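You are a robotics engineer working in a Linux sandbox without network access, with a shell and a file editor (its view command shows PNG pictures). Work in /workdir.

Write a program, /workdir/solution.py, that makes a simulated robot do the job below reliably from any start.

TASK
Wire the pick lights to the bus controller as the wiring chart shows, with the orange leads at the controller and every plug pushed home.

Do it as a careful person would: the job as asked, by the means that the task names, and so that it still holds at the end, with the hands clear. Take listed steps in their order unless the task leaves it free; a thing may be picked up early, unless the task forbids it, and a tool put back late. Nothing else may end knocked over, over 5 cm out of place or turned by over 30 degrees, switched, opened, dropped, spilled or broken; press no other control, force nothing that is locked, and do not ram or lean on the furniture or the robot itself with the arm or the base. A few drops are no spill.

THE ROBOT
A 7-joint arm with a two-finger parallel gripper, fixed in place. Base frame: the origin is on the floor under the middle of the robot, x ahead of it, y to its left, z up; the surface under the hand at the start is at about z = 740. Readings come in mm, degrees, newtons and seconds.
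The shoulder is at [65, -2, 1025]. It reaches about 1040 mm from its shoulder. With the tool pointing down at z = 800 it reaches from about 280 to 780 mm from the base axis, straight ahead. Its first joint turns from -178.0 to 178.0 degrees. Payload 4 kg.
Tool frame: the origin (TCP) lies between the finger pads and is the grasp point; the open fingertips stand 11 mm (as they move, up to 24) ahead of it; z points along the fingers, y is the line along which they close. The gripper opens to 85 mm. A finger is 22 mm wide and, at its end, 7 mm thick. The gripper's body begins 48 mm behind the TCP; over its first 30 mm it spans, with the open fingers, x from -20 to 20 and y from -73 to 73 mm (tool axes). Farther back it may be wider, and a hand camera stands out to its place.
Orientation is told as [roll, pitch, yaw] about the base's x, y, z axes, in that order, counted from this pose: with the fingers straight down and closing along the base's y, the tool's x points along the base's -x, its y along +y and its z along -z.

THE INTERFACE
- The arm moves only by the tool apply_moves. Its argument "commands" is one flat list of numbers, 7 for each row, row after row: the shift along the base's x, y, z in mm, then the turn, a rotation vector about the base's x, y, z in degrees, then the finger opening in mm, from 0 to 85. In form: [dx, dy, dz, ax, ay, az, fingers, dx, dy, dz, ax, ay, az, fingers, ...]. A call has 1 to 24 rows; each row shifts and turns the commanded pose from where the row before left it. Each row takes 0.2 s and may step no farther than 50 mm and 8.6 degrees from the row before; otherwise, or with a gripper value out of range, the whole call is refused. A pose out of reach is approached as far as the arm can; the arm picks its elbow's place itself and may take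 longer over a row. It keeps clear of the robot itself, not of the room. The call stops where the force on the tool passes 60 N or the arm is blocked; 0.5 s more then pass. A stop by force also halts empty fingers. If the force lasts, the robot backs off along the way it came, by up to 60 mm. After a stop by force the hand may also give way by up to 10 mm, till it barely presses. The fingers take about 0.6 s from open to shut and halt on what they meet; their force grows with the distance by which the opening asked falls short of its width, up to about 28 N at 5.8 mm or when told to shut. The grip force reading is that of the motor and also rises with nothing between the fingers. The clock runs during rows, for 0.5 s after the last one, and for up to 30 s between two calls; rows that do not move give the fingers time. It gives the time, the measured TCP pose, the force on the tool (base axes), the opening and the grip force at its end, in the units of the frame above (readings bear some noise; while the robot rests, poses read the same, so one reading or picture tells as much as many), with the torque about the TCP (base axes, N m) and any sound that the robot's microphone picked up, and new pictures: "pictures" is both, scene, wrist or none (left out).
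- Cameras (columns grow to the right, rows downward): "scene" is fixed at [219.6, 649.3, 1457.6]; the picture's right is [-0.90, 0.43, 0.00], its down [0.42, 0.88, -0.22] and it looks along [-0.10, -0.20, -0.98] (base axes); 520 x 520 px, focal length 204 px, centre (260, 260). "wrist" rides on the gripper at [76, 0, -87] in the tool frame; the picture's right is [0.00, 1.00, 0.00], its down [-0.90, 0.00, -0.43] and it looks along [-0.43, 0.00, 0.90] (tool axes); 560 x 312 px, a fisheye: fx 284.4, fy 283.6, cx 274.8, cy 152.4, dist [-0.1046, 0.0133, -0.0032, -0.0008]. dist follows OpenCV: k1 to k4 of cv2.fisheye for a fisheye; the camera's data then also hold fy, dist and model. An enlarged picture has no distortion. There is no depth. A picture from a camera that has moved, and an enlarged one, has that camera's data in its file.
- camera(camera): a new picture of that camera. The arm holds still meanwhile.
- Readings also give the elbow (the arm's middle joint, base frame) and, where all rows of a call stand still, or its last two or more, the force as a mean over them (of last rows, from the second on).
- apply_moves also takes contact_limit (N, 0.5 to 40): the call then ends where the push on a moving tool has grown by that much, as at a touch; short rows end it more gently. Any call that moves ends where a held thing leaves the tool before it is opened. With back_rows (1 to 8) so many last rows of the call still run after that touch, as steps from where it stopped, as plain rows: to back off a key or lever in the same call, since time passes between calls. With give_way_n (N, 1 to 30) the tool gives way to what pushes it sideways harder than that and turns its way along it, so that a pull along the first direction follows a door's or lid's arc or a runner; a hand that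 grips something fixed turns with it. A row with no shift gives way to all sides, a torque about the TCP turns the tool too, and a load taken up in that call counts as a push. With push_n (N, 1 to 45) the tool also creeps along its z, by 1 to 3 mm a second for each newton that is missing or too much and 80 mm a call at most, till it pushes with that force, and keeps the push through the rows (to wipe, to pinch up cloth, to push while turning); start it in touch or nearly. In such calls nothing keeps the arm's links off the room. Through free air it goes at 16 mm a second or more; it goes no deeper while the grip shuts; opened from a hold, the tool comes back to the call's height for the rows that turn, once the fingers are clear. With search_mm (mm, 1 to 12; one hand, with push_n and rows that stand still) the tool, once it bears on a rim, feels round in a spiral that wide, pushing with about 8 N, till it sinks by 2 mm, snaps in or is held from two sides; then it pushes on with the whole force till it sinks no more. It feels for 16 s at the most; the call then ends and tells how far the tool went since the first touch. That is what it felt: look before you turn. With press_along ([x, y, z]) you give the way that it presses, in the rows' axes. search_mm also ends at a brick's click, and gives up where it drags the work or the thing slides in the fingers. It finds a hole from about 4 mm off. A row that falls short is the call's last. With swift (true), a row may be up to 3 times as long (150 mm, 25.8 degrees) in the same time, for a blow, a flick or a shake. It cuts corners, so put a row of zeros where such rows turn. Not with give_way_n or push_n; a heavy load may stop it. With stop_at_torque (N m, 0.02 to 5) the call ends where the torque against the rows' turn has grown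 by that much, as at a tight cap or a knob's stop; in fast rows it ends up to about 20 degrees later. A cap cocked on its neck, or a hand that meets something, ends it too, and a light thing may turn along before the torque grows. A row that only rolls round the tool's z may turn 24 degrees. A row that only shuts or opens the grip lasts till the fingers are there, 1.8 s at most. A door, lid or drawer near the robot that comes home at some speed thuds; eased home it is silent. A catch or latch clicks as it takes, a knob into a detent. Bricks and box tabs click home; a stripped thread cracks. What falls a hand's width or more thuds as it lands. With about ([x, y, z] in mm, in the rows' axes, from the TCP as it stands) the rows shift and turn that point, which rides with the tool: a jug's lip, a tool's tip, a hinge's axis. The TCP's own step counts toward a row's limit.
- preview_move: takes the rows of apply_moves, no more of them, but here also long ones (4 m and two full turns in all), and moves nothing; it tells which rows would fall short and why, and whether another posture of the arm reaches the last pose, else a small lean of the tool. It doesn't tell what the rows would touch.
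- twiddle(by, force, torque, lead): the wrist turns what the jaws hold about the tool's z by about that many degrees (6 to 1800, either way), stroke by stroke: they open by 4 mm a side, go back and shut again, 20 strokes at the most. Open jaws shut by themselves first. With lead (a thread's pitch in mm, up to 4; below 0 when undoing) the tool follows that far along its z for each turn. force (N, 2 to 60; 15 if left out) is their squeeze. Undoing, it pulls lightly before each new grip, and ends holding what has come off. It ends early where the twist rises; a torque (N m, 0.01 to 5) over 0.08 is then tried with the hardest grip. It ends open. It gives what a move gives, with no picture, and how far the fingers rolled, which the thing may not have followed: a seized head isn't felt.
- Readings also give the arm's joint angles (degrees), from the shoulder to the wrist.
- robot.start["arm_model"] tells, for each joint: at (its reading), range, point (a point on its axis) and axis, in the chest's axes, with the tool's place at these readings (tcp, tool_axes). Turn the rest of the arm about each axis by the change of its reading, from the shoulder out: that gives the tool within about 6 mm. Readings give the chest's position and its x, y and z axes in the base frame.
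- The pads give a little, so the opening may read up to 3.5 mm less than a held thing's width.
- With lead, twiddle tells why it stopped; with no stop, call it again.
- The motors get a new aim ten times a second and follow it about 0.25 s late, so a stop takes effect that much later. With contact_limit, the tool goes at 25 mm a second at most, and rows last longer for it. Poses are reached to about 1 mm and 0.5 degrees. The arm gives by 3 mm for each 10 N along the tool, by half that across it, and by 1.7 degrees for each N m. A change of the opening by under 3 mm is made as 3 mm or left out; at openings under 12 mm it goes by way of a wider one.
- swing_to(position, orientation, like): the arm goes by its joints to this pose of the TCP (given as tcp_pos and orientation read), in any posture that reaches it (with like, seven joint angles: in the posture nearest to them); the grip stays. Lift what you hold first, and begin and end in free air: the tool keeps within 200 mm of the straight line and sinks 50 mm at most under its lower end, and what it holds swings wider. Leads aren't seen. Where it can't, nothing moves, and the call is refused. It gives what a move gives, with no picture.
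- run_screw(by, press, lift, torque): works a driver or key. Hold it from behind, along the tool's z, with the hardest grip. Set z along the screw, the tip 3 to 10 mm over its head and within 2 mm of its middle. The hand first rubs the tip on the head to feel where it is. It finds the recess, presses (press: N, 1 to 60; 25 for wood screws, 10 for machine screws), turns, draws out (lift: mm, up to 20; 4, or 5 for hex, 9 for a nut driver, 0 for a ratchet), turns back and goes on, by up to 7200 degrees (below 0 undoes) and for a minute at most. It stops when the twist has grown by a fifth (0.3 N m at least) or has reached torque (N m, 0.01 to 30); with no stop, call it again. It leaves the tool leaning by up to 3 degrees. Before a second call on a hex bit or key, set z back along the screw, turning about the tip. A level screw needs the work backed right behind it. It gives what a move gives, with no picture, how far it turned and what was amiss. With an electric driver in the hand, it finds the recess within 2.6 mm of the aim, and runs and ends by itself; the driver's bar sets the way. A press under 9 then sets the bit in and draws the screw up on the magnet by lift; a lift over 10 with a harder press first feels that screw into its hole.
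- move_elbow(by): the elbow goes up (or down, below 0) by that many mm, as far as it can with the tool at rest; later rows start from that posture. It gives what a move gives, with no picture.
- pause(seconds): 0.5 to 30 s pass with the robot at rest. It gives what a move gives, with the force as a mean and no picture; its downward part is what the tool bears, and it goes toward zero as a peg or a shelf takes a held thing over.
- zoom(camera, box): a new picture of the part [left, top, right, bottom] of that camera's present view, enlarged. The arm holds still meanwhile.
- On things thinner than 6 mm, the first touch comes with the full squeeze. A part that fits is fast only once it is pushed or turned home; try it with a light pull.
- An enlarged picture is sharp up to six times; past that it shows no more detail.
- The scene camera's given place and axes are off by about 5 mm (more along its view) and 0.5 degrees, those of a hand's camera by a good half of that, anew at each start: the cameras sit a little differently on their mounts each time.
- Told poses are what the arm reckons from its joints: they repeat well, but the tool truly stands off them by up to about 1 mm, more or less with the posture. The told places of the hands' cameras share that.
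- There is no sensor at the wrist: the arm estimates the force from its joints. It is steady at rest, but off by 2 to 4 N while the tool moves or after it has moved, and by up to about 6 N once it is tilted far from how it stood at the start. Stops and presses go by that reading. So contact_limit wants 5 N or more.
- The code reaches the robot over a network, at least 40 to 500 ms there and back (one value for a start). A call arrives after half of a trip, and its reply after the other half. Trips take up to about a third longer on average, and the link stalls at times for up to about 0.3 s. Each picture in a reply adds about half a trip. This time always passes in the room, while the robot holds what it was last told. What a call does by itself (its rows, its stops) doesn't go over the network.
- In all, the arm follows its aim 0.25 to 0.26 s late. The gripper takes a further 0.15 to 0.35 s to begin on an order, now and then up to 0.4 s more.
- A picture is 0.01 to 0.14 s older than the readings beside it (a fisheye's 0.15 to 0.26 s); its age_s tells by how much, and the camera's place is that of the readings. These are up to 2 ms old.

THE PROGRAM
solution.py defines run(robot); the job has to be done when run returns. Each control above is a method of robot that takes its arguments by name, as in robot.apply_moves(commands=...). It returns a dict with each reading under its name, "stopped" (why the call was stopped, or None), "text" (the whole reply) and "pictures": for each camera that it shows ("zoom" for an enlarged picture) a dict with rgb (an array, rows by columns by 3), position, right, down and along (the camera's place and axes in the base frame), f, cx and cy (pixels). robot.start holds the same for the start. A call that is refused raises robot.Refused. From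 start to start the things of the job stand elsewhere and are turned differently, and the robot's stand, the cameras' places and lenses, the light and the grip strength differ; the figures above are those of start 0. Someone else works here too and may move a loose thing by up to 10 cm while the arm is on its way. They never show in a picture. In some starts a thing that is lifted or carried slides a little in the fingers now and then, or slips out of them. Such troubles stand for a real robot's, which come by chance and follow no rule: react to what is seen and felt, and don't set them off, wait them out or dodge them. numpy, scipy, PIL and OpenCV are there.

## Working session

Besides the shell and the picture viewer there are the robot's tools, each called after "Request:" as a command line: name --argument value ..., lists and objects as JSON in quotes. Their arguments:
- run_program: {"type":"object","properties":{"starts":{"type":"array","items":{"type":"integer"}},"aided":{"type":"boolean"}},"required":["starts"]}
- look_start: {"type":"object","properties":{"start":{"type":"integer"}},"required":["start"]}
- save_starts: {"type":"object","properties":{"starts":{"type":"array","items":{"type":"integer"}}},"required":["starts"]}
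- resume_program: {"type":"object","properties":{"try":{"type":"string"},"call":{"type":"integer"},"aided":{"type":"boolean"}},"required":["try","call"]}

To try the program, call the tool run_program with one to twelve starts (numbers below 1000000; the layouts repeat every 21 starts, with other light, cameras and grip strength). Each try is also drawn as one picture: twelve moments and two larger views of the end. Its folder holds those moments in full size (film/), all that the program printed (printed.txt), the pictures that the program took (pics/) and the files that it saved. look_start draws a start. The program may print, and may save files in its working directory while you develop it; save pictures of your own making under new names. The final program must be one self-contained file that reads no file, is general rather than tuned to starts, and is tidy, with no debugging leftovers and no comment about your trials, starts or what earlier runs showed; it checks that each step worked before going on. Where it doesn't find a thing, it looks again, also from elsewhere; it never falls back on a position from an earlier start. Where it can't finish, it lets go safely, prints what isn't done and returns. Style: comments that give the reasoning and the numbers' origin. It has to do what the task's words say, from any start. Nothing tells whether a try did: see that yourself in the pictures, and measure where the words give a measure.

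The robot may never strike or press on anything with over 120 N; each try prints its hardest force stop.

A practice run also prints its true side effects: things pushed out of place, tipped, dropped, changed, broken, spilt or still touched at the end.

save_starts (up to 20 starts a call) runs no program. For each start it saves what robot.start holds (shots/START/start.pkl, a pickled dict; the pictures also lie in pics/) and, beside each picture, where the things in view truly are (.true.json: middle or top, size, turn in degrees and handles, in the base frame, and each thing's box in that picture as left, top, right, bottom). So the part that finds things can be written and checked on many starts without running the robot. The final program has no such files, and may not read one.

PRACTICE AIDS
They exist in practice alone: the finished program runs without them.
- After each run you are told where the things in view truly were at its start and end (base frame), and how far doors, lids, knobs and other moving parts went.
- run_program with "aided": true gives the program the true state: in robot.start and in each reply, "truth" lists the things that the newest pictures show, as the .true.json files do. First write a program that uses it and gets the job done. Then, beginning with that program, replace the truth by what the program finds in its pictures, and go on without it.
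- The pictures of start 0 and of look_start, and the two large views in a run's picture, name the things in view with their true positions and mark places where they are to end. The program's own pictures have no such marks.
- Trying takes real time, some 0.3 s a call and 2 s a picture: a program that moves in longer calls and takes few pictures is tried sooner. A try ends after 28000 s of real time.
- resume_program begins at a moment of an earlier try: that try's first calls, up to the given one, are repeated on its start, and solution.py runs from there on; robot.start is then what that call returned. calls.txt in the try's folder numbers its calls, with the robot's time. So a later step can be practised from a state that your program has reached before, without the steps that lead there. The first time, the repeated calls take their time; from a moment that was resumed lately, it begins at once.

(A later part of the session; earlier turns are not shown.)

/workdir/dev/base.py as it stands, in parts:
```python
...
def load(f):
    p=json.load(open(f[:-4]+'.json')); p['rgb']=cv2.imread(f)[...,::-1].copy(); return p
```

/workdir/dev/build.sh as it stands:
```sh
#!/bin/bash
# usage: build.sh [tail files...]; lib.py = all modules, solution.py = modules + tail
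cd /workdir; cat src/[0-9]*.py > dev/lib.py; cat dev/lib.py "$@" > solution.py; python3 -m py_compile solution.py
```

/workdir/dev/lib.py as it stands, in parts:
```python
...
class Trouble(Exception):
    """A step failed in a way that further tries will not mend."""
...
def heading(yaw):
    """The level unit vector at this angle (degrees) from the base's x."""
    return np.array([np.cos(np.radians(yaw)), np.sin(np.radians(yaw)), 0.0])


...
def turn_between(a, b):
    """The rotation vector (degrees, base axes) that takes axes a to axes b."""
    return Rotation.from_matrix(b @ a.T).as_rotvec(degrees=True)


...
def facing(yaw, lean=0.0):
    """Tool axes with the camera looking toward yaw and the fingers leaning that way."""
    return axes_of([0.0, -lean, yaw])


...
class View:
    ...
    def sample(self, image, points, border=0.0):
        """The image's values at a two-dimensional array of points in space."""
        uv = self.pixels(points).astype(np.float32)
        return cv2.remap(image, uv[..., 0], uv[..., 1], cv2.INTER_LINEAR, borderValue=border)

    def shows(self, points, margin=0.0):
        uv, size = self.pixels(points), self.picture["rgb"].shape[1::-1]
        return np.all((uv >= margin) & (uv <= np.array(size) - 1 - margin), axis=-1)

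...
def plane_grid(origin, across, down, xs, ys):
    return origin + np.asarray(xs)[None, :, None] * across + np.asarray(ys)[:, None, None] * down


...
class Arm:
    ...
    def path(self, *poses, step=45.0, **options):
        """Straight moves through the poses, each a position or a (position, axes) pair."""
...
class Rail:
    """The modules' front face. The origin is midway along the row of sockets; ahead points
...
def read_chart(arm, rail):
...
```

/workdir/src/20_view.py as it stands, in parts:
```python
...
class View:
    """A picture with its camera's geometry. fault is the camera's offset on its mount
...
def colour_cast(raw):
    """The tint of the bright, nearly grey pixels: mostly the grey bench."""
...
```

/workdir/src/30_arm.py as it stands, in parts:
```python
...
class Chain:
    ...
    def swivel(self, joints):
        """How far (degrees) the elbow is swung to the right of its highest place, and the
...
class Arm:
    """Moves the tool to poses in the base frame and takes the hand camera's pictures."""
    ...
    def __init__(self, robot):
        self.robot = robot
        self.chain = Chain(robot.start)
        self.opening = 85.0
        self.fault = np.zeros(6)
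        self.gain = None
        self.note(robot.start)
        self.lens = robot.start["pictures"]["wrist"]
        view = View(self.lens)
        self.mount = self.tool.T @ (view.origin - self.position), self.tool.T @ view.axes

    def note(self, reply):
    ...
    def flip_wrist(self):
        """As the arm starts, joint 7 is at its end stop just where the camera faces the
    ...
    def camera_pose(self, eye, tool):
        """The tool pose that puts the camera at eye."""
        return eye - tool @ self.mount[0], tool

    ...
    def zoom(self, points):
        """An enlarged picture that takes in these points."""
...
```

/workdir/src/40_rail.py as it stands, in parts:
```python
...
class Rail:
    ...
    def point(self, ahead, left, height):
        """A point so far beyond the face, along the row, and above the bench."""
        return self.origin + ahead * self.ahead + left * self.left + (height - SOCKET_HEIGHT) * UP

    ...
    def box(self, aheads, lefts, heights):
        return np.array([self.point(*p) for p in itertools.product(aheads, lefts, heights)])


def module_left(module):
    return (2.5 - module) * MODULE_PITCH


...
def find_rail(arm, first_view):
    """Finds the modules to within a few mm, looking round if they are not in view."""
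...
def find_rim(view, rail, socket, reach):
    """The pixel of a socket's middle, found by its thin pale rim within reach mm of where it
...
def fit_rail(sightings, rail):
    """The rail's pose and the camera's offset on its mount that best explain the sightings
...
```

```bash
cd /workdir && cat src/50_chart.py src/60_plug.py dev/run_gather.py dev/base.py dev/draw.py dev/tile.py
```

```text
# ---------------------------------------------------------------- the chart

def read_diagram(view, rail):
    """The chart's connections as (OUT socket, IN socket, colour), or None.

    The diagram shows the modules in a row, and each lead as a line that goes down from one
    socket, across, and up to the other. Its coloured headings give its place and scale;
    lengths below are in units of the headings' pitch."""
    slope = 0.5 * rail.ahead + 0.866 * UP           # the board leans back by 30 degrees
    grid = plane_grid(rail.point(145, 0, 101), -rail.left, slope,
                      np.arange(-260, 260, 0.5), np.arange(330, -30, -0.5))
    flat = {c: view.sample(np.float32(view.tint(c) > 0.45), grid) for c in HUES}
    headings = []
    for colour in MODULES[1:5]:
        solid = cv2.morphologyEx((flat[colour] > 0.5).astype(np.uint8), cv2.MORPH_CLOSE,
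                                 np.ones((9, 9), np.uint8))
        count, _, stats, _ = cv2.connectedComponentsWithStats(solid)
        if count < 2:
            return None
        x, y, w, h, _ = stats[1 + stats[1:, 4].argmax()]
        headings.append([x + (w - 1) / 2, y + (h - 1) / 2])
    across, origin = np.polyfit(range(1, 5), headings, 1)
    if np.abs(origin + np.outer(range(1, 5), across) - headings).max() > 0.08 * abs(across[0]):
        return None
    down = np.array([-across[1], across[0]])
    step, top = 0.01, 0.8                           # the lines leave the modules at 0.76
    xs, ys = np.arange(-0.5, 5.5, step), np.arange(top, 3.2, step)
    uv = (origin + xs[None, :, None] * across + ys[:, None, None] * down).astype(np.float32)
    columns = [int(round((s // 2 + (0.226 if s % 2 else -0.226) + 0.5) / step)) for s in range(12)]
    scores = np.zeros((2, 6, 6))
    for k, colour in enumerate(("orange", "teal")):
        ink = cv2.remap(flat[colour], uv[..., 0], uv[..., 1], cv2.INTER_LINEAR)
        upright, level = cv2.dilate(ink, np.ones((1, 13))), cv2.dilate(ink, np.ones((5, 1)))
        for source, target in itertools.permutations(range(6), 2):
            a, b = sorted((columns[2 * source + 1], columns[2 * target]))
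            for y in range(10, len(ys) - 30):
                drawn = min(upright[:y, a].mean(), upright[:y, b].mean(), level[y, a:b].mean())
                # a line that only passes this level goes on below it
                beyond = max(upright[y + 8:y + 22, c].mean() for c in (a, b))
                scores[k, source, target] = max(scores[k, source, target], drawn - beyond)
    sources, targets = linear_sum_assignment(-scores.max(0))
    if scores.max(0)[sources, targets].min() < 0.5:
        return None
    links = [(2 * int(s) + 1, 2 * int(t), ("orange", "teal")[scores[:, s, t].argmax()])
             for s, t in zip(sources, targets)]
    at_controller = all((colour == "orange") == (min(a, b) < 2) for a, b, colour in links)
    return links if at_controller else None


def read_chart(arm, rail):
    corners = np.r_[rail.box([145], [-215, 215], [100]), rail.box([285], [-215, 215], [345])]
    for back, left, height in ((200, 0, 365), (170, 40, 340), (240, -40, 380), (200, 0, 300)):
        arm.travel(*arm.camera_pose(rail.point(-back, left, height), facing(rail.yaw, 54)))
        links = read_diagram(arm.zoom(corners), rail)
        if links:
            return links
    raise Trouble("the chart could not be read")


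# ---------------------------------------------------------------- a plug and its pose

# A plug in its own axes (x to the tip, y across, z up; origin in the middle of the body), in mm.
BODY = np.array([16.0, 9.5, 8.0])    # half sizes
ROUNDING = 1.5                       # of the body's edges
TIP = np.array([29.0, 6.0, 4.5])     # its end, half width and half height
BOOT = ((-16.0, 5.8), (-28.0, 3.5))  # the black cone behind the body: place and radius
SIGNS = np.array(list(itertools.product((-1, 1), repeat=3)), float)
CIRCLE = np.array([[0, np.cos(a), np.sin(a)] for a in np.arange(16) * np.pi / 8])
BALL = np.array([unit(np.array(d, float)) for d in itertools.product((-1, 0, 1), repeat=3) if any(d)])
SHAPES = {
    "body": (SIGNS[:, None] * (BODY - ROUNDING) + ROUNDING * BALL).reshape(-1, 3),
    "boot": np.concatenate([[x, 0, 0] + r * CIRCLE for x, r in BOOT]),
    "tip": np.array([[TIP[0] if s[0] > 0 else BODY[0], *(s[1:] * TIP[1:])] for s in SIGNS]),
}


class Plug:
    def __init__(self, colour, centre, axes):
        self.colour, self.centre, self.axes = colour, np.array(centre, float), axes

    @classmethod
    def lying(cls, colour, centre, yaw):
        return cls(colour, centre, turned(yaw * UP))

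    @property
    def yaw(self):
        return bearing(self.axes[:, 0])

    def points(self, local):
        return self.centre + np.asarray(local, float) @ self.axes.T

    def moved(self, change):
        """Shifted (mm) and turned (degrees) in its own axes."""
        return Plug(self.colour, self.points(change[:3]), self.axes @ turned(change[3:]))

    def outline(self, view, part):
        """The corners of a part's outline in a picture: in the plug's axes, and as pixels."""
        uv = view.pixels(self.points(SHAPES[part])).astype(np.float32)
        order = cv2.convexHull(uv, returnPoints=False).ravel()
        return SHAPES[part][order], uv[order]


def inside(polygon, pixels, margin):
    """Which pixels lie in a convex outline, or within margin of it."""
    edge = np.roll(polygon, -1, 0) - polygon
    normal = np.c_[edge[:, 1], -edge[:, 0]] / np.maximum(np.hypot(*edge.T), 1e-6)[:, None]
    return (np.einsum("pek,ek->pe", pixels[:, None] - polygon, normal) < margin).all(1)


def edge_matches(view, plug, reach):
    """Looks for the body's and the boot's outlines within reach mm of where this pose puts
    them. Gives outline points in the plug's axes, their outward normals in the picture (scaled
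    to mm), the pixels found, and how many points were looked for."""
    scale = view.focal[0] / ((plug.centre - view.origin) @ view.axes[:, 2])
    outlines = {part: plug.outline(view, part) for part in SHAPES}
    eye = (view.origin - plug.centre) @ plug.axes[:, 0]
    hidden_by = {"body": ["boot"] * int(eye < -BODY[0]) + ["tip"] * int(eye > BODY[0]),
                 "boot": ["body"] * int(eye >= -BODY[0])}
    found, sought = [], 0
    for part, colour in (("body", plug.colour), ("boot", "black")):
        local, uv = outlines[part]
        local, uv = np.r_[local, local[:1]], np.r_[uv, uv[:1]]
        run = np.r_[0, np.cumsum(np.hypot(*np.diff(uv, axis=0).T))]
        at = np.arange(0.5 * scale, run[-1], scale)
        k = np.searchsorted(run, at) - 1
        points = local[k] + (local[k + 1] - local[k]) * ((at - run[k]) / np.diff(run)[k])[:, None]
        along = (uv[k + 1] - uv[k]) / np.diff(run)[k, None]
        normal, pixels = np.c_[along[:, 1], -along[:, 0]], view.pixels(plug.points(points))
        keep = view.shows(plug.points(points), 2)
        for other in hidden_by[part]:
            keep &= ~inside(outlines[other][1], pixels, 0.7 * scale)
        if not keep.any():
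            continue
        points, normal, pixels = points[keep], normal[keep], pixels[keep]
        step = max(0.08, 0.3 / scale)
        window = int(max(0.7, 1.5 / scale) / step)
        offsets = np.arange(-int(reach / step) - window, int(reach / step) + window + 1) * step
        probe = (pixels[:, None] + scale * offsets[:, None] * normal[:, None]).astype(np.float32)
        profile = cv2.remap(view.tint(colour), probe[..., 0], probe[..., 1], cv2.INTER_LINEAR,
                            borderMode=cv2.BORDER_REPLICATE)
        kernel = np.r_[np.ones(window), 0, -np.ones(window)] / window
        drop = ndimage.correlate1d(profile, kernel, axis=1)[:, window:-window]
        offsets = offsets[window:-window]
        best = (drop * (1 - 0.3 * (offsets / reach) ** 2)).argmax(1)
        clear = drop[np.arange(len(best)), best] > 0.3
        seen = pixels + scale * offsets[best, None] * normal
        found.append(np.c_[points, normal / scale, seen][clear])
        sought += len(points)
    table = np.concatenate(found) if found else np.zeros((0, 7))
    return table[:, :3], table[:, 3:5], table[:, 5:], sought


def fit_plug(views, guess, doubt, reaches=(5.0, 3.0, 1.5, 0.8)):
    """The pose whose outlines fit the pictures best, and the share of them that was found.
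    doubt says how far off the guess may be, in each of its own three shifts and turns."""
    def misses(change):
        plug = guess.moved(change)
        return np.concatenate([((view.pixels(plug.points(p)) - seen) * normal).sum(1)
                               for view, (p, normal, seen, _) in zip(views, matches)])

    change, doubt = np.zeros(6), np.asarray(doubt, float)
    for reach in reaches:
        matches = [edge_matches(view, guess.moved(change), reach) for view in views]
        for _ in range(4):
            miss = misses(change)
            slope = np.array([misses(change + d) - miss for d in 0.01 * np.eye(6)]).T / 0.01
            # Neighbouring points err together, so each counts for little: as if 0.8 mm off.
            weight = 1 / (1 + (miss / (0.3 * reach)) ** 2) / 0.8 ** 2
            normal_matrix = slope.T @ (slope * weight[:, None]) + np.diag(doubt ** -2)
            change -= np.linalg.solve(normal_matrix, slope.T @ (weight * miss) + change / doubt ** 2)
    sought = sum(match[3] for match in matches)
    return guess.moved(change), float((np.abs(misses(change)) < 0.5 * reaches[-1]).sum() / max(sought, 1))


def run(robot):
    arm = Arm(robot)
    first = View(arm.lens)
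    arm.gain = colour_cast(np.asarray(arm.lens["rgb"], np.float32) / 255)
    log = []
    def say(tag):
        print(tag, arm.reply['time'], np.round(arm.joints).astype(int).tolist(), round(arm.chain.swivel(arm.joints)[0]), arm.reply['stopped'])
    def keep(tag, v): log.append((tag, v.picture, arm.position, arm.tool, arm.joints)); say(tag)
    arm.flip_wrist(); say('flip')
    rail = find_rail(arm, first); say('rail'); print(rail.origin, rail.yaw)
    arm.travel(*arm.camera_pose(rail.point(-200, 0, 370), facing(rail.yaw, 52)))
    keep('chart', arm.zoom(rail.box([145], [-215, 215], [100]).tolist() + rail.box([285], [-215, 215], [345]).tolist()))
    for left, turn, lean, back, high, mods in ((200, 0, 20, 170, 150, (0,)), (100, 30, 20, 170, 150, (0,)), (100, -30, 20, 170, 150, (2,)), (0, 0, 0, 130, 200, (2,)), (0, 0, 40, 200, 110, (3,)), (-100, 30, 20, 170, 150, (3,)), (-100, -30, 20, 170, 150, (5,)), (-200, 0, 20, 170, 150, (5,))):
        target = rail.point(0, module_left(mods[0]), SOCKET_HEIGHT)
        eye = target - back * heading(rail.yaw + turn) + (high - SOCKET_HEIGHT) * UP
        arm.travel(*arm.camera_pose(eye, facing(rail.yaw + turn, lean)))
        keep('sock%d' % mods[0], arm.zoom(rail.box([0], module_left(mods[0]) + np.array([-50, 50]), [10, 60])))
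    arm.travel(*arm.camera_pose(rail.point(-230, 0, 420), facing(rail.yaw, 0)))
    keep('top', arm.look())
    for left in (330, 0, -330):
        keep('survey', arm.zoom(rail.box([-400, 0], [left - 190, left + 190], [0])))
    import pickle; pickle.dump((log, rail.origin, rail.yaw, arm.gain), open('log.pkl', 'wb'))
import numpy as np, cv2, pickle, json
from scipy.spatial.transform import Rotation as Rot
R0=np.diag([-1.,1.,-1.])
def Rof(o): return Rot.from_euler('xyz',o,degrees=True).as_matrix()@R0
def rays(p,uv):
    uv=np.atleast_2d(np.asarray(uv,float))
    x=(uv[:,0]-p['cx'])/p['f']; y=(uv[:,1]-p['cy'])/p.get('fy',p['f'])
    if p.get('model')=='fisheye':
        td=np.hypot(x,y); t=td.copy(); k=p['dist']
        for _ in range(10):
            t2=t*t
            t-= (t*(1+t2*(k[0]+t2*(k[1]+t2*(k[2]+t2*k[3]))))-td)/(1+t2*(3*k[0]+t2*(5*k[1]+t2*(7*k[2]+9*t2*k[3]))))
        s=np.sin(t)/np.maximum(td,1e-9); d=np.c_[x*s,y*s,np.cos(t)]
    else:
        d=np.c_[x,y,np.ones_like(x)]; d/=np.linalg.norm(d,axis=1)[:,None]
    return d@np.array([p['right'],p['down'],p['along']])
def proj(p,P):
    P=np.asarray(P,float); c=(P-np.asarray(p['position']))@np.array([p['right'],p['down'],p['along']]).T
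    if p.get('model')=='fisheye':
        r=np.hypot(c[...,0],c[...,1]); t=np.arctan2(r,c[...,2]); k=p['dist']; t2=t*t
        s=t*(1+t2*(k[0]+t2*(k[1]+t2*(k[2]+t2*k[3]))))/np.maximum(r,1e-9)
    else: s=1/c[...,2]
    return np.stack([p['cx']+p['f']*c[...,0]*s,p['cy']+p.get('fy',p['f'])*c[...,1]*s],-1)
def onz(p,uv,z):
    d=rays(p,uv); o=np.asarray(p['position']); return o+d*((z-o[2])/d[:,2])[:,None]
def tri(obs):
    A=np.zeros((3,3)); b=np.zeros(3)
    for p,uv in obs:
        d=rays(p,uv)[0]; M=np.eye(3)-np.outer(d,d); A+=M; b+=M@np.asarray(p['position'])
    return np.linalg.solve(A,b)
def load(f):
    p=json.load(open(f[:-4]+'.json')); p['rgb']=cv2.imread(f)[...,::-1].copy(); return p
from lib import *
import lib
def overlay(v,plugs,k=2,crop=None):
    im=cv2.resize(v.picture['rgb'],None,fx=k,fy=k,interpolation=cv2.INTER_CUBIC)
    for p in plugs:
        for part in lib.SHAPES: cv2.polylines(im,[np.round((p.outline(v,part)[1]*k+(k-1)/2)*16).astype(np.int32)],True,(255,0,0),1,cv2.LINE_AA,4)
    if crop:
        u=(v.pixels(plugs[0].centre)*k).astype(int); w,h=crop; im=np.pad(im,((2000,2000),(2000,2000),(0,0)))
        im=im[u[1]+2000-h//2:u[1]+2000+h//2,u[0]+2000-w//2:u[0]+2000+w//2]
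    return im
def save(name,ims,n=None):
    n=n or len(ims); H=max(i.shape[0] for i in ims); W=max(i.shape[1] for i in ims)
    ims=[np.pad(i,((0,H-i.shape[0]),(0,W-i.shape[1]),(0,0))) for i in ims]
    while len(ims)%n: ims.append(np.zeros_like(ims[0]))
    cv2.imwrite('/workdir/v/'+name,np.vstack([np.hstack(ims[j:j+n]) for j in range(0,len(ims),n)])[...,::-1])
import sys, cv2, numpy as np
out=sys.argv[1]; n=int(sys.argv[2]); fs=sys.argv[3:]
ims=[cv2.imread(f) for f in fs]
H=max(i.shape[0] for i in ims); W=max(i.shape[1] for i in ims)
T=[]
for f,i in zip(fs,ims):
    t=np.zeros((H,W,3),np.uint8); t[:i.shape[0],:i.shape[1]]=i
    cv2.putText(t,f.split('/')[-1][:-4],(4,14),0,0.5,(0,0,255),1); T.append(t)
while len(T)%n: T.append(np.zeros_like(T[0]))
cv2.imwrite(out,np.vstack([np.hstack(T[j:j+n]) for j in range(0,len(T),n)]))
```

```bash
cd /workdir && ls v | head -100; ls runs/010_start8 runs/010_start8/pics; cat shots/17/pics/*wrist*.true.json | head -c 2500
```

```text
a.png
b.png
m_scene_0.png
m_scene_18.png
m_scene_9.png
m_wrist_0.png
m_wrist_12.png
runs/010_start8:
calls.txt
film
film.png
log.pkl
pics
printed.txt
solution.py

runs/010_start8/pics:
000_scene.json
000_scene.png
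000_wrist.json
000_wrist.png
008_wrist.json
008_wrist.png
011_zoom.json
011_zoom.png
014_zoom.json
014_zoom.png
018_zoom.json
018_zoom.png
022_zoom.json
022_zoom.png
024_zoom.json
024_zoom.png
026_zoom.json
026_zoom.png
029_zoom.json
029_zoom.png
031_zoom.json
031_zoom.png
034_zoom.json
034_zoom.png
036_wrist.json
036_wrist.png
037_zoom.json
037_zoom.png
038_zoom.json
038_zoom.png
039_zoom.json
039_zoom.png
{"time_s": 0.0, "things": [{"name": "orange lead", "centre": [251.0, 406.0, 745.0], "corners": [[326.0, 445.0, 750.0], [292.0, 494.0, 748.0], [189.0, 378.0, 742.0], [228.0, 343.0, 742.0]], "top_z": 751.0, "box": [442, -55, 517, 46]}, {"name": "orange plug", "centre": [310.0, 513.0, 748.0], "size": [19.0, 16.0, 57.0], "yaw": -43.0, "tilt": 90, "foot_top_z": [740.0, 756.0], "box": [506, 21, 525, 54]}, {"name": "orange plug", "centre": [341.0, 467.0, 749.0], "size": [19.0, 16.0, 57.0], "yaw": -35.0, "tilt": 87, "foot_top_z": [739.0, 758.0], "box": [495, 32, 514, 61]}, {"name": "teal lead", "centre": [314.0, 158.0, 743.0], "corners": [[357.0, 238.0, 748.0], [254.0, 131.0, 740.0], [283.0, 95.0, 739.0], [400.0, 188.0, 748.0]], "top_z": 749.0, "box": [306, -55, 417, 55]}, {"name": "teal plug", "centre": [377.0, 256.0, 748.0], "size": [19.0, 16.0, 57.0], "yaw": -49.0, "tilt": 90, "foot_top_z": [740.0, 756.0], "box": [406, 21, 434, 59]}, {"name": "teal plug", "centre": [420.0, 206.0, 748.0], "size": [19.0, 16.0, 57.0], "yaw": -49.0, "tilt": 90, "foot_top_z": [740.0, 756.0], "box": [375, 46, 404, 84]}, {"name": "teal lead", "centre": [616.0, -95.0, 744.0], "corners": [[658.0, -13.0, 748.0], [557.0, -122.0, 742.0], [587.0, -158.0, 742.0], [702.0, -62.0, 748.0]], "top_z": 748.0, "box": [148, 151, 238, 230]}, {"name": "teal plug", "centre": [678.0, 5.0, 748.0], "size": [19.0, 16.0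, 57.0], "yaw": -48.0, "tilt": 90, "foot_top_z": [740.0, 756.0], "box": [236, 209, 263, 232]}, {"name": "teal plug", "centre": [722.0, -44.0, 748.0], "size": [19.0, 16.0, 57.0], "yaw": -48.0, "tilt": 90, "foot_top_z": [740.0, 756.0], "box": [210, 228, 237, 250]}, {"name": "teal lead", "centre": [708.0, 2.0, 746.0], "corners": [[755.0, 79.0, 748.0], [646.0, -15.0, 752.0], [674.0, -56.0, 747.0], [797.0, 29.0, 748.0]], "top_z": 753.0, "box": [212, 204, 294, 266]}, {"name": "teal plug", "centre": [775.0, 96.0, 748.0], "size": [19.0, 16.0, 57.0], "yaw": -50.0, "tilt": 90, "foot_top_z": [740.0, 756.0], "box": [290, 249, 314, 268]}, {"name": "teal plug", "centre": [817.0, 45.0, 748.0], "size": [19.0, 16.0, 57.0], "yaw": -50.0, "tilt": 90, "foot_top_z": [740.0, 756.0], "box": [264, 264, 286, 281]}, {"name": "teal lead", "centre": [457.0, 81.0, 744.0], "corners": [[529.0, 137.0, 748.0], [391.0, 81.0, 742.0], [403.0, 36.0, 742.0], [548.0, 74.0, 748.0]], "top_z": 749.0, "box": [260, 32, 340, 148]}, {"name": "teal plug", "centre": [554.0, 145.0, 748.0], "size": [19.0, 16.0, 57.0], "yaw": -73.0, "tilt": 90
```

View /workdir/start0/pics/000_scene.png

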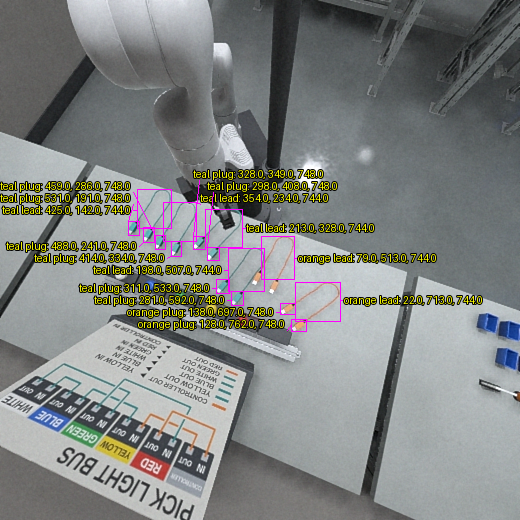

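```bash
cd /workdir && python3 - <<'E'
import re
p='src/60_plug.py'; s=open(p).read()
s=s.replace("BODY = np.array([16.0, 9.5, 8.0])    # half sizes","BODY = np.array([16.0, 9.4, 7.9])    # half sizes")
s=s.replace("ROUNDING = 1.5 ","ROUNDING = 1.6 ").replace("TIP = np.array([29.0, 6.0, 4.5])","TIP = np.array([27.5, 5.8, 4.2])").replace("(-16.0, 5.8)","(-16.0, 5.7)")
open(p,'w').write(s)
p='src/40_rail.py'; s=open(p).read()
s+='''

def measure_rail(arm, rail):
    """The rail's exact pose, from close-ups of its sockets. They are taken from different sides
    and heights, so that the camera's offset on its mount comes out as well."""
    sightings = []
    for module, turn, lean, back, high in (
            (0, 0, 20, 170, 150), (0, 30, 20, 170, 150), (2, -30, 20, 170, 150),
            (2, 0, 0, 130, 200), (3, 0, 40, 200, 125), (3, 30, 20, 170, 150),
            (5, -30, 20, 170, 150), (5, 0, 20, 170, 150)):
        eye = rail.point(0, module_left(module), high) - back * heading(rail.yaw + turn)
        arm.travel(*arm.camera_pose(eye, facing(rail.yaw + turn, lean)))
        view = arm.zoom(rail.box([0], module_left(module) + np.array([-50, 50]), [10, 60]))
        for socket in (2 * module, 2 * module + 1):
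            pixel = find_rim(view, rail, socket, 12)
            if pixel is not None:
                sightings.append((view.picture, socket, pixel))
    while len(sightings) >= 8:
        fitted, fault, misses = fit_rail(sightings, rail)
        if misses.max() < 1.5:
            arm.fault = fault
            return fitted
        del sightings[misses.argmax()]
    raise Trouble("the sockets could not be located")
'''
open(p,'w').write(s)
p='src/30_arm.py'; s=open(p).read()
s=s.replace("""        self.gain = None
        self.note(robot.start)
        self.lens = robot.start["pictures"]["wrist"]
""","""        self.note(robot.start)
        self.lens = robot.start["pictures"]["wrist"]
        self.gain = colour_cast(np.asarray(self.lens["rgb"], np.float32) / 255)
""")
open(p,'w').write(s)
E
cat > dev/run_gather.py <<'E'


def run(robot):
    import pickle
    arm = Arm(robot)
    first = View(arm.lens, gain=arm.gain)
    log = []
    out = open('dev.txt', 'w')
    def say(tag):
        print(tag, arm.reply['time'], np.round(arm.joints).astype(int).tolist(), round(arm.chain.swivel(arm.joints)[0]), arm.reply['stopped'], file=out, flush=True)
    def keep(tag, v): log.append((tag, v.picture, arm.position, arm.tool, arm.joints)); say(tag)
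    travel = arm.travel
    def tr(p, t, **k):
        r = travel(p, t, **k); say('travel miss %.1f %.1f' % (np.linalg.norm(arm.position - p), np.linalg.norm(turn_between(arm.tool, t)))); return r
    arm.travel = tr
    arm.flip_wrist(); say('flip')
    rail = find_rail(arm, first); say('rail'); print(rail.origin, rail.yaw, file=out)
    links = read_chart(arm, rail); print(links, file=out)
    rail = measure_rail(arm, rail); print(rail.origin, rail.yaw, arm.fault, file=out)
    arm.travel(*arm.camera_pose(rail.point(-230, 0, 420), facing(rail.yaw, 0)))
    for left in (330, 0, -330):
        keep('survey', arm.zoom(rail.box([-400, 0], [left - 190, left + 190], [0])))
    pickle.dump((log, rail.origin, rail.yaw, arm.gain, arm.fault), open('log.pkl', 'wb'))
E
dev/build.sh dev/run_gather.py
```

```text
(no output)
```

Request:
run_program --starts '[0,11,17]'

```text
start 0: the program ran to its end; ended at 55 s after 30 calls; force stops 0; side effects: none; picture: runs/011_start0/film.png
truly, at the start (base frame, mm): orange lead middle [22.0, 713.0, 744.0]; orange plug middle [128.0, 762.0, 748.0], turned -82.0 degrees; orange plug middle [138.0, 697.0, 748.0], turned -82.0 degrees; teal lead middle [198.0, 507.0, 744.0]; teal plug middle [281.0, 592.0, 748.0], turned -63.0 degrees; teal plug middle [311.0, 533.0, 748.0], turned -63.0 degrees; teal lead middle [425.0, 142.0, 744.0]; teal plug middle [488.0, 241.0, 748.0], turned -49.0 degrees; teal plug middle [531.0, 191.0, 748.0], turned -49.0 degrees; teal lead middle [354.0, 234.0, 744.0]; teal plug middle [414.0, 334.0, 748.0], turned -47.0 degrees; teal plug middle [459.0, 286.0, 748.0], turned -47.0 degrees; teal lead middle [213.0, 328.0, 744.0]; teal plug middle [298.0, 408.0, 748.0], turned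 -63.0 degrees; teal plug middle [328.0, 349.0, 748.0], turned -63.0 degrees; orange lead middle [79.0, 513.0, 744.0]
truly, at the end (base frame, mm): orange lead middle [22.0, 713.0, 744.0]; orange plug middle [128.0, 762.0, 748.0], turned -82.0 degrees; orange plug middle [138.0, 697.0, 748.0], turned -82.0 degrees; teal lead middle [198.0, 507.0, 744.0]; teal plug middle [281.0, 592.0, 748.0], turned -63.0 degrees; teal plug middle [311.0, 533.0, 748.0], turned -63.0 degrees; teal lead middle [425.0, 142.0, 744.0]; teal plug middle [488.0, 241.0, 748.0], turned -49.0 degrees; teal plug middle [531.0, 191.0, 748.0], turned -49.0 degrees; teal lead middle [354.0, 234.0, 744.0]; teal plug middle [414.0, 334.0, 748.0], turned -47.0 degrees; teal plug middle [459.0, 286.0, 748.0], turned -47.0 degrees; teal lead middle [213.0, 328.0, 744.0]; teal plug middle [298.0, 408.0, 748.0], turned -63.0 degrees; teal plug middle [328.0, 349.0, 748.0], turned -63.0 degrees; orange lead middle [79.0, 513.0, 744.0]

start 11: the program ran to its end; ended at 49 s after 28 calls; force stops 0; side effects: none; picture: runs/011_start11/film.png
truly, at the start (base frame, mm): orange lead middle [571.0, 288.0, 744.0]; orange plug middle [640.0, 383.0, 748.0], turned -53.0 degrees; orange plug middle [680.0, 330.0, 748.0], turned -53.0 degrees; teal lead middle [554.0, 60.0, 744.0]; teal plug middle [668.0, 84.0, 748.0], turned -95.0 degrees; teal plug middle [663.0, 18.0, 748.0], turned -95.0 degrees; teal lead middle [400.0, -317.0, 743.0]; teal plug middle [514.0, -292.0, 748.0], turned -94.0 degrees; teal plug middle [509.0, -358.0, 748.0], turned -94.0 degrees; teal lead middle [406.0, -142.0, 744.0]; teal plug middle [521.0, -166.0, 748.0], turned -118.0 degrees; teal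 plug middle [490.0, -224.0, 748.0], turned -118.0 degrees; teal lead middle [535.0, -77.0, 744.0]; teal plug middle [650.0, -96.0, 748.0], turned -116.0 degrees; teal plug middle [621.0, -155.0, 748.0], turned -116.0 degrees; orange lead middle [495.0, 139.0, 744.0]
truly, at the end (base frame, mm): orange lead middle [571.0, 288.0, 744.0]; orange plug middle [640.0, 383.0, 748.0], turned -53.0 degrees; orange plug middle [680.0, 330.0, 748.0], turned -53.0 degrees; teal lead middle [554.0, 60.0, 744.0]; teal plug middle [668.0, 84.0, 748.0], turned -95.0 degrees; teal plug middle [663.0, 18.0, 748.0], turned -95.0 degrees; teal lead middle [400.0, -317.0, 743.0]; teal plug middle [514.0, -292.0, 748.0], turned -94.0 degrees; teal plug middle [509.0, -358.0, 748.0], turned -94.0 degrees; teal lead middle [406.0, -142.0, 744.0]; teal plug middle [521.0, -166.0, 748.0], turned -118.0 degrees; teal plug middle [490.0, -224.0, 748.0], turned -118.0 degrees; teal lead middle [535.0, -77.0, 744.0]; teal plug middle [650.0, -96.0, 748.0], turned -116.0 degrees; teal plug middle [621.0, -155.0, 748.0], turned -116.0 degrees; orange lead middle [495.0, 139.0, 744.0]

start 17: the program ran to its end; ended at 46 s after 28 calls; force stops 0; side effects: none; picture: runs/011_start17/film.png
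truly, at the start (base frame, mm): orange lead middle [251.0, 406.0, 745.0]; orange plug middle [310.0, 513.0, 748.0], turned -43.0 degrees; orange plug middle [341.0, 467.0, 749.0], turned -35.0 degrees; teal lead middle [314.0, 158.0, 743.0]; teal plug middle [377.0, 256.0, 748.0], turned -49.0 degrees; teal plug middle [420.0, 206.0, 748.0], turned -49.0 degrees; teal lead middle [616.0, -95.0, 744.0]; teal plug middle [678.0, 5.0, 748.0], turned -48.0 degrees; teal plug middle [722.0, -44.0, 748.0], turned -48.0 degrees; teal lead middle [708.0, 2.0, 746.0]; teal plug middle [775.0, 96.0, 748.0], turned -50.0 degrees; teal plug middle [817.0, 45.0, 748.0], turned -50.0 degrees; teal lead middle [457.0, 81.0, 744.0]; teal plug middle [554.0, 145.0, 748.0], turned -73.0 degrees; teal plug middle [573.0, 82.0, 748.0], turned -73.0 degrees; orange lead middle [326.0, 359.0, 746.0]
truly, at the end (base frame, mm): orange lead middle [251.0, 406.0, 745.0]; orange plug middle [310.0, 513.0, 748.0], turned -43.0 degrees; orange plug middle [341.0, 467.0, 749.0], turned -35.0 degrees; teal lead middle [314.0, 158.0, 743.0]; teal plug middle [377.0, 256.0, 748.0], turned -49.0 degrees; teal plug middle [420.0, 206.0, 748.0], turned -49.0 degrees; teal lead middle [616.0, -95.0, 744.0]; teal plug middle [678.0, 5.0, 748.0], turned -48.0 degrees; teal plug middle [722.0, -44.0, 748.0], turned -48.0 degrees; teal lead middle [708.0, 2.0, 746.0]; teal plug middle [775.0, 96.0, 748.0], turned -50.0 degrees; teal plug middle [817.0, 45.0, 748.0], turned -50.0 degrees; teal lead middle [457.0, 81.0, 744.0]; teal plug middle [554.0, 145.0, 748.0], turned -73.0 degrees; teal plug middle [573.0, 82.0, 748.0], turned -73.0 degrees; orange lead middle [326.0, 359.0, 746.0]
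```

```bash
cd /workdir && for s in 0 11 17; do cat runs/011_start$s/dev.txt; echo; done
```

```text
flip 15.2 [16, 31, -73, 105, -116, -53, -39] 36 None
travel miss 1.2 0.5 17.1 [23, 31, -68, 96, -128, -59, -59] 35 None
rail 17.1 [23, 31, -68, 96, -128, -59, -59] 35 None
[378.41153089 544.28012123 776.        ] 44.92153355547302
travel miss 0.6 0.3 21.4 [13, 32, -92, 110, -89, -65, -92] 43 None
[(1, 4, 'orange'), (3, 0, 'orange'), (5, 8, 'teal'), (7, 2, 'teal'), (9, 10, 'teal'), (11, 6, 'teal')]
travel miss 0.9 0.2 25.5 [62, 69, -67, 69, -98, -75, -83] 61 None
travel miss 0.7 0.2 28.1 [49, 70, -74, 78, -97, -67, -52] 67 None
travel miss 0.7 0.5 31.4 [48, 64, -65, 81, -102, -77, -108] 56 None
travel miss 0.8 0.4 35.7 [40, 63, -63, 67, -126, -78, -52] 55 None
travel miss 0.4 0.3 38.9 [29, 46, -51, 124, -62, -48, -122] 35 None
travel miss 0.9 0.2 42.4 [12, 55, -62, 101, -115, -42, -26] 48 None
travel miss 0.1 0.2 47.1 [12, 51, -55, 101, -106, -52, -86] 41 None
travel miss 0.9 0.2 49.6 [-4, 55, -64, 104, -106, -46, -48] 49 None
[378.06211592 547.68137928 776.12679723] 44.995930061825334 [-0.06291     0.09441123  3.61521978  0.02946782 -0.0281059  -0.00475314]
travel miss 0.5 0.2 53.0 [30, 41, -74, 69, -141, -96, -50] 51 None
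survey 53.0 [30, 41, -74, 69, -141, -96, -50] 51 None
survey 53.0 [30, 41, -74, 69, -141, -96, -50] 51 None
survey 53.0 [30, 41, -74, 69, -141, -96, -50] 51 None

flip 16.7 [-62, 30, -72, 105, -117, -53, -38] 35 None
travel miss 0.6 0.2 18.5 [-52, 36, -79, 97, -129, -57, -37] 44 None
rail 18.5 [-52, 36, -79, 97, -129, -57, -37] 44 None
[701.19166224 -26.885229   776.        ] -1.4437074295421723
travel miss 0.4 0.2 22.1 [-68, 33, -95, 112, -93, -41, -71] 44 None
[(1, 4, 'orange'), (3, 0, 'orange'), (5, 8, 'teal'), (7, 2, 'teal'), (9, 10, 'teal'), (11, 6, 'teal')]
travel miss 0.9 0.2 25.9 [-6, 61, -64, 87, -101, -63, -78] 54 None
travel miss 0.9 0.1 28.0 [-19, 65, -72, 89, -103, -58, -39] 62 None
travel miss 0.7 0.1 31.0 [-19, 57, -59, 90, -105, -64, -95] 48 None
travel miss 0.5 0.4 33.4 [-25, 67, -72, 68, -119, -82, -39] 63 None
travel miss 0.3 0.5 36.2 [-54, 60, -69, 121, -60, -47, -89] 55 None
travel miss 0.8 0.3 39.2 [-54, 70, -78, 89, -110, -60, -3] 69 None
travel miss 1.1 0.1 42.2 [-53, 60, -63, 87, -105, -57, -61] 52 None
travel miss 0.7 0.3 44.4 [-64, 68, -74, 84, -107, -59, -19] 65 None
[704.60055679 -29.95110975 775.93213976] -0.03575894542921221 [-1.81558562  3.12111198  0.67325876 -0.14833415 -0.1738206  -0.03793215]
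travel miss 1.2 0.3 47.6 [-38, 45, -81, 68, -135, -99, -30] 58 None
survey 47.6 [-38, 45, -81, 68, -135, -99, -30] 58 None
survey 47.6 [-38, 45, -81, 68, -135, -99, -30] 58 None
survey 47.6 [-38, 45, -81, 68, -135, -99, -30] 58 None

flip 18.2 [-28, 31, -73, 105, -116, -53, -39] 35 None
travel miss 0.3 0.1 19.7 [-31, 46, -83, 89, -130, -61, -11] 56 None
rail 19.7 [-31, 46, -83, 89, -130, -61, -11] 56 None
[657.23836604 268.0234049  776.        ] 45.06324489066364
travel miss 0.5 0.3 21.6 [-49, 43, -94, 104, -122, -30, -18] 57 None
[(1, 4, 'orange'), (3, 0, 'orange'), (5, 8, 'teal'), (7, 2, 'teal'), (9, 10, 'teal'), (11, 6, 'teal')]
travel miss 0.7 0.2 24.9 [14, 48, -53, 105, -110, -40, -60] 38 None
travel miss 0.3 0.4 26.8 [-2, 64, -74, 99, -109, -52, -17] 62 None
travel miss 0.9 0.1 29.5 [0, 54, -58, 98, -105, -52, -74] 45 None
travel miss 1.3 0.4 31.6 [0, 66, -71, 69, -119, -82, -18] 63 None
travel miss 1.6 0.4 33.9 [-37, 69, -75, 107, -85, -34, -34] 65 None
travel miss 0.6 0.4 38.1 [-22, 72, -75, 71, -123, -65, 33] 69 None
travel miss 1.9 0.2 40.8 [-18, 65, -57, 65, -120, -55, -22] 51 None
travel miss 1.6 0.1 42.7 [-23, 74, -68, 52, -124, -66, 23] 65 None
[660.78136606 265.14046741 776.1390205 ] 45.00914865012684 [-0.22006259 -0.64795484 -0.98012539  0.08481228 -0.08513465 -0.05348207]
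travel miss 1.2 0.2 45.7 [-12, 44, -72, 62, -138, -99, -1] 53 None
survey 45.7 [-12, 44, -72, 62, -138, -99, -1] 53 None
survey 45.7 [-12, 44, -72, 62, -138, -99, -1] 53 None
survey 45.7 [-12, 44, -72, 62, -138, -99, -1] 53 None
```

View /workdir/runs/011_start0/film.png

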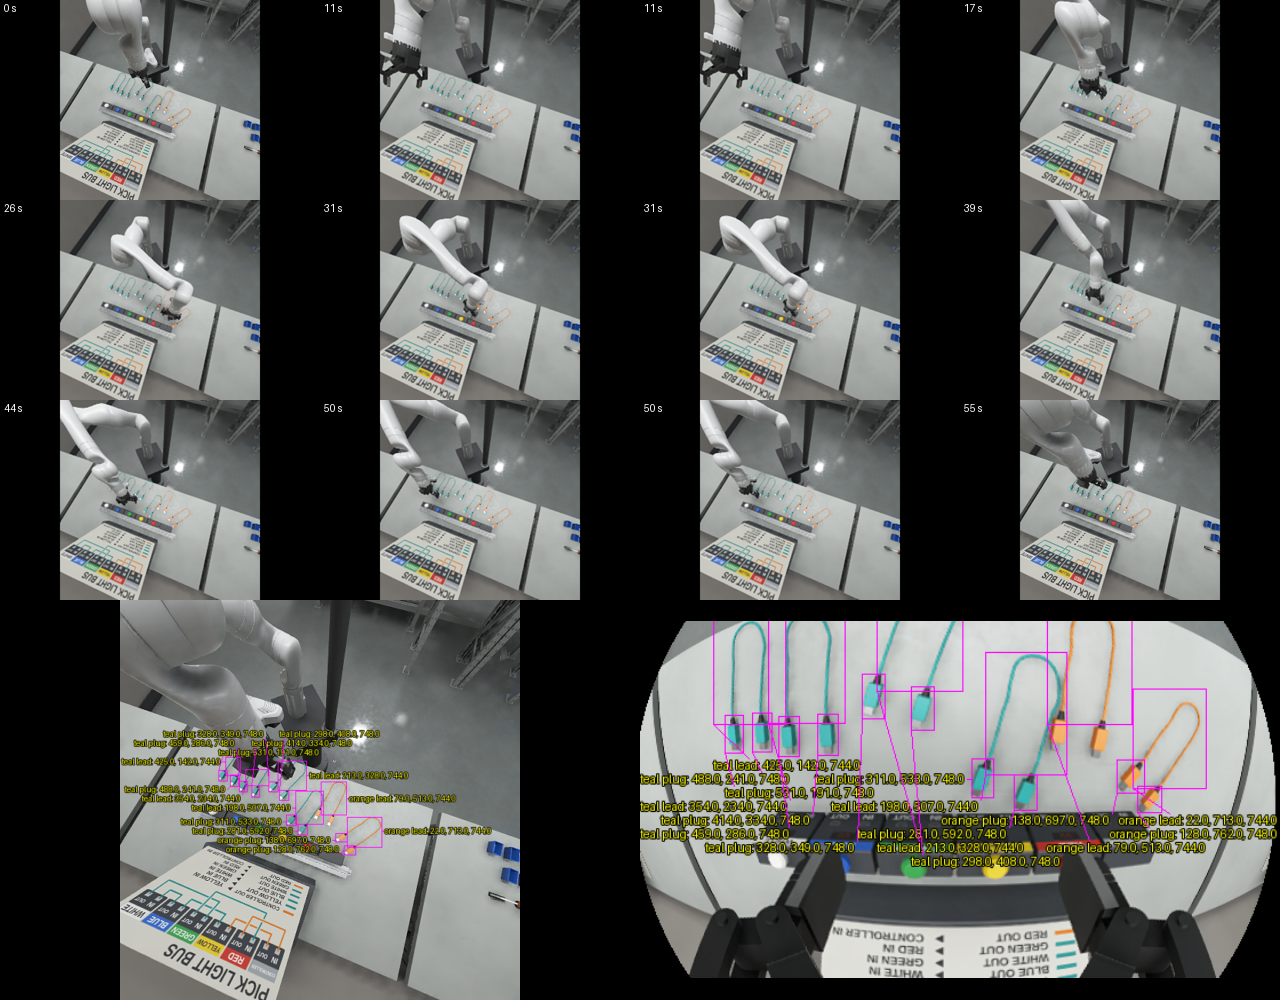

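```bash
cd /workdir && cat > dev/mos.py <<'E'
import sys; sys.path.insert(0,'/workdir/dev')
from lib import *
import pickle
def loadrun(d):
    log,o,y,g,f=pickle.load(open(d+'/log.pkl','rb'))
    return Rail(o,y),[View(l[1],f,g) for l in log if l[0]=='survey']
if __name__=='__main__':
    ims=[]
    for s in (0,17):
        rail,views=loadrun('runs/011_start%d'%s)
        grid=plane_grid(rail.point(0,0,8),-rail.left,-rail.ahead,np.arange(-540,540),np.arange(-10,420))
        im=np.zeros(grid.shape,np.float32)
        for v in (views[0],views[2],views[1]):
            m=v.shows(grid); im[m]=v.sample(v.rgb,grid)[m]
        ims.append(np.clip(im*255,0,255).astype(np.uint8))
    cv2.imwrite('v/a.png',np.vstack(ims)[...,::-1])
E
python3 dev/mos.py
```

```text
(no output)
```

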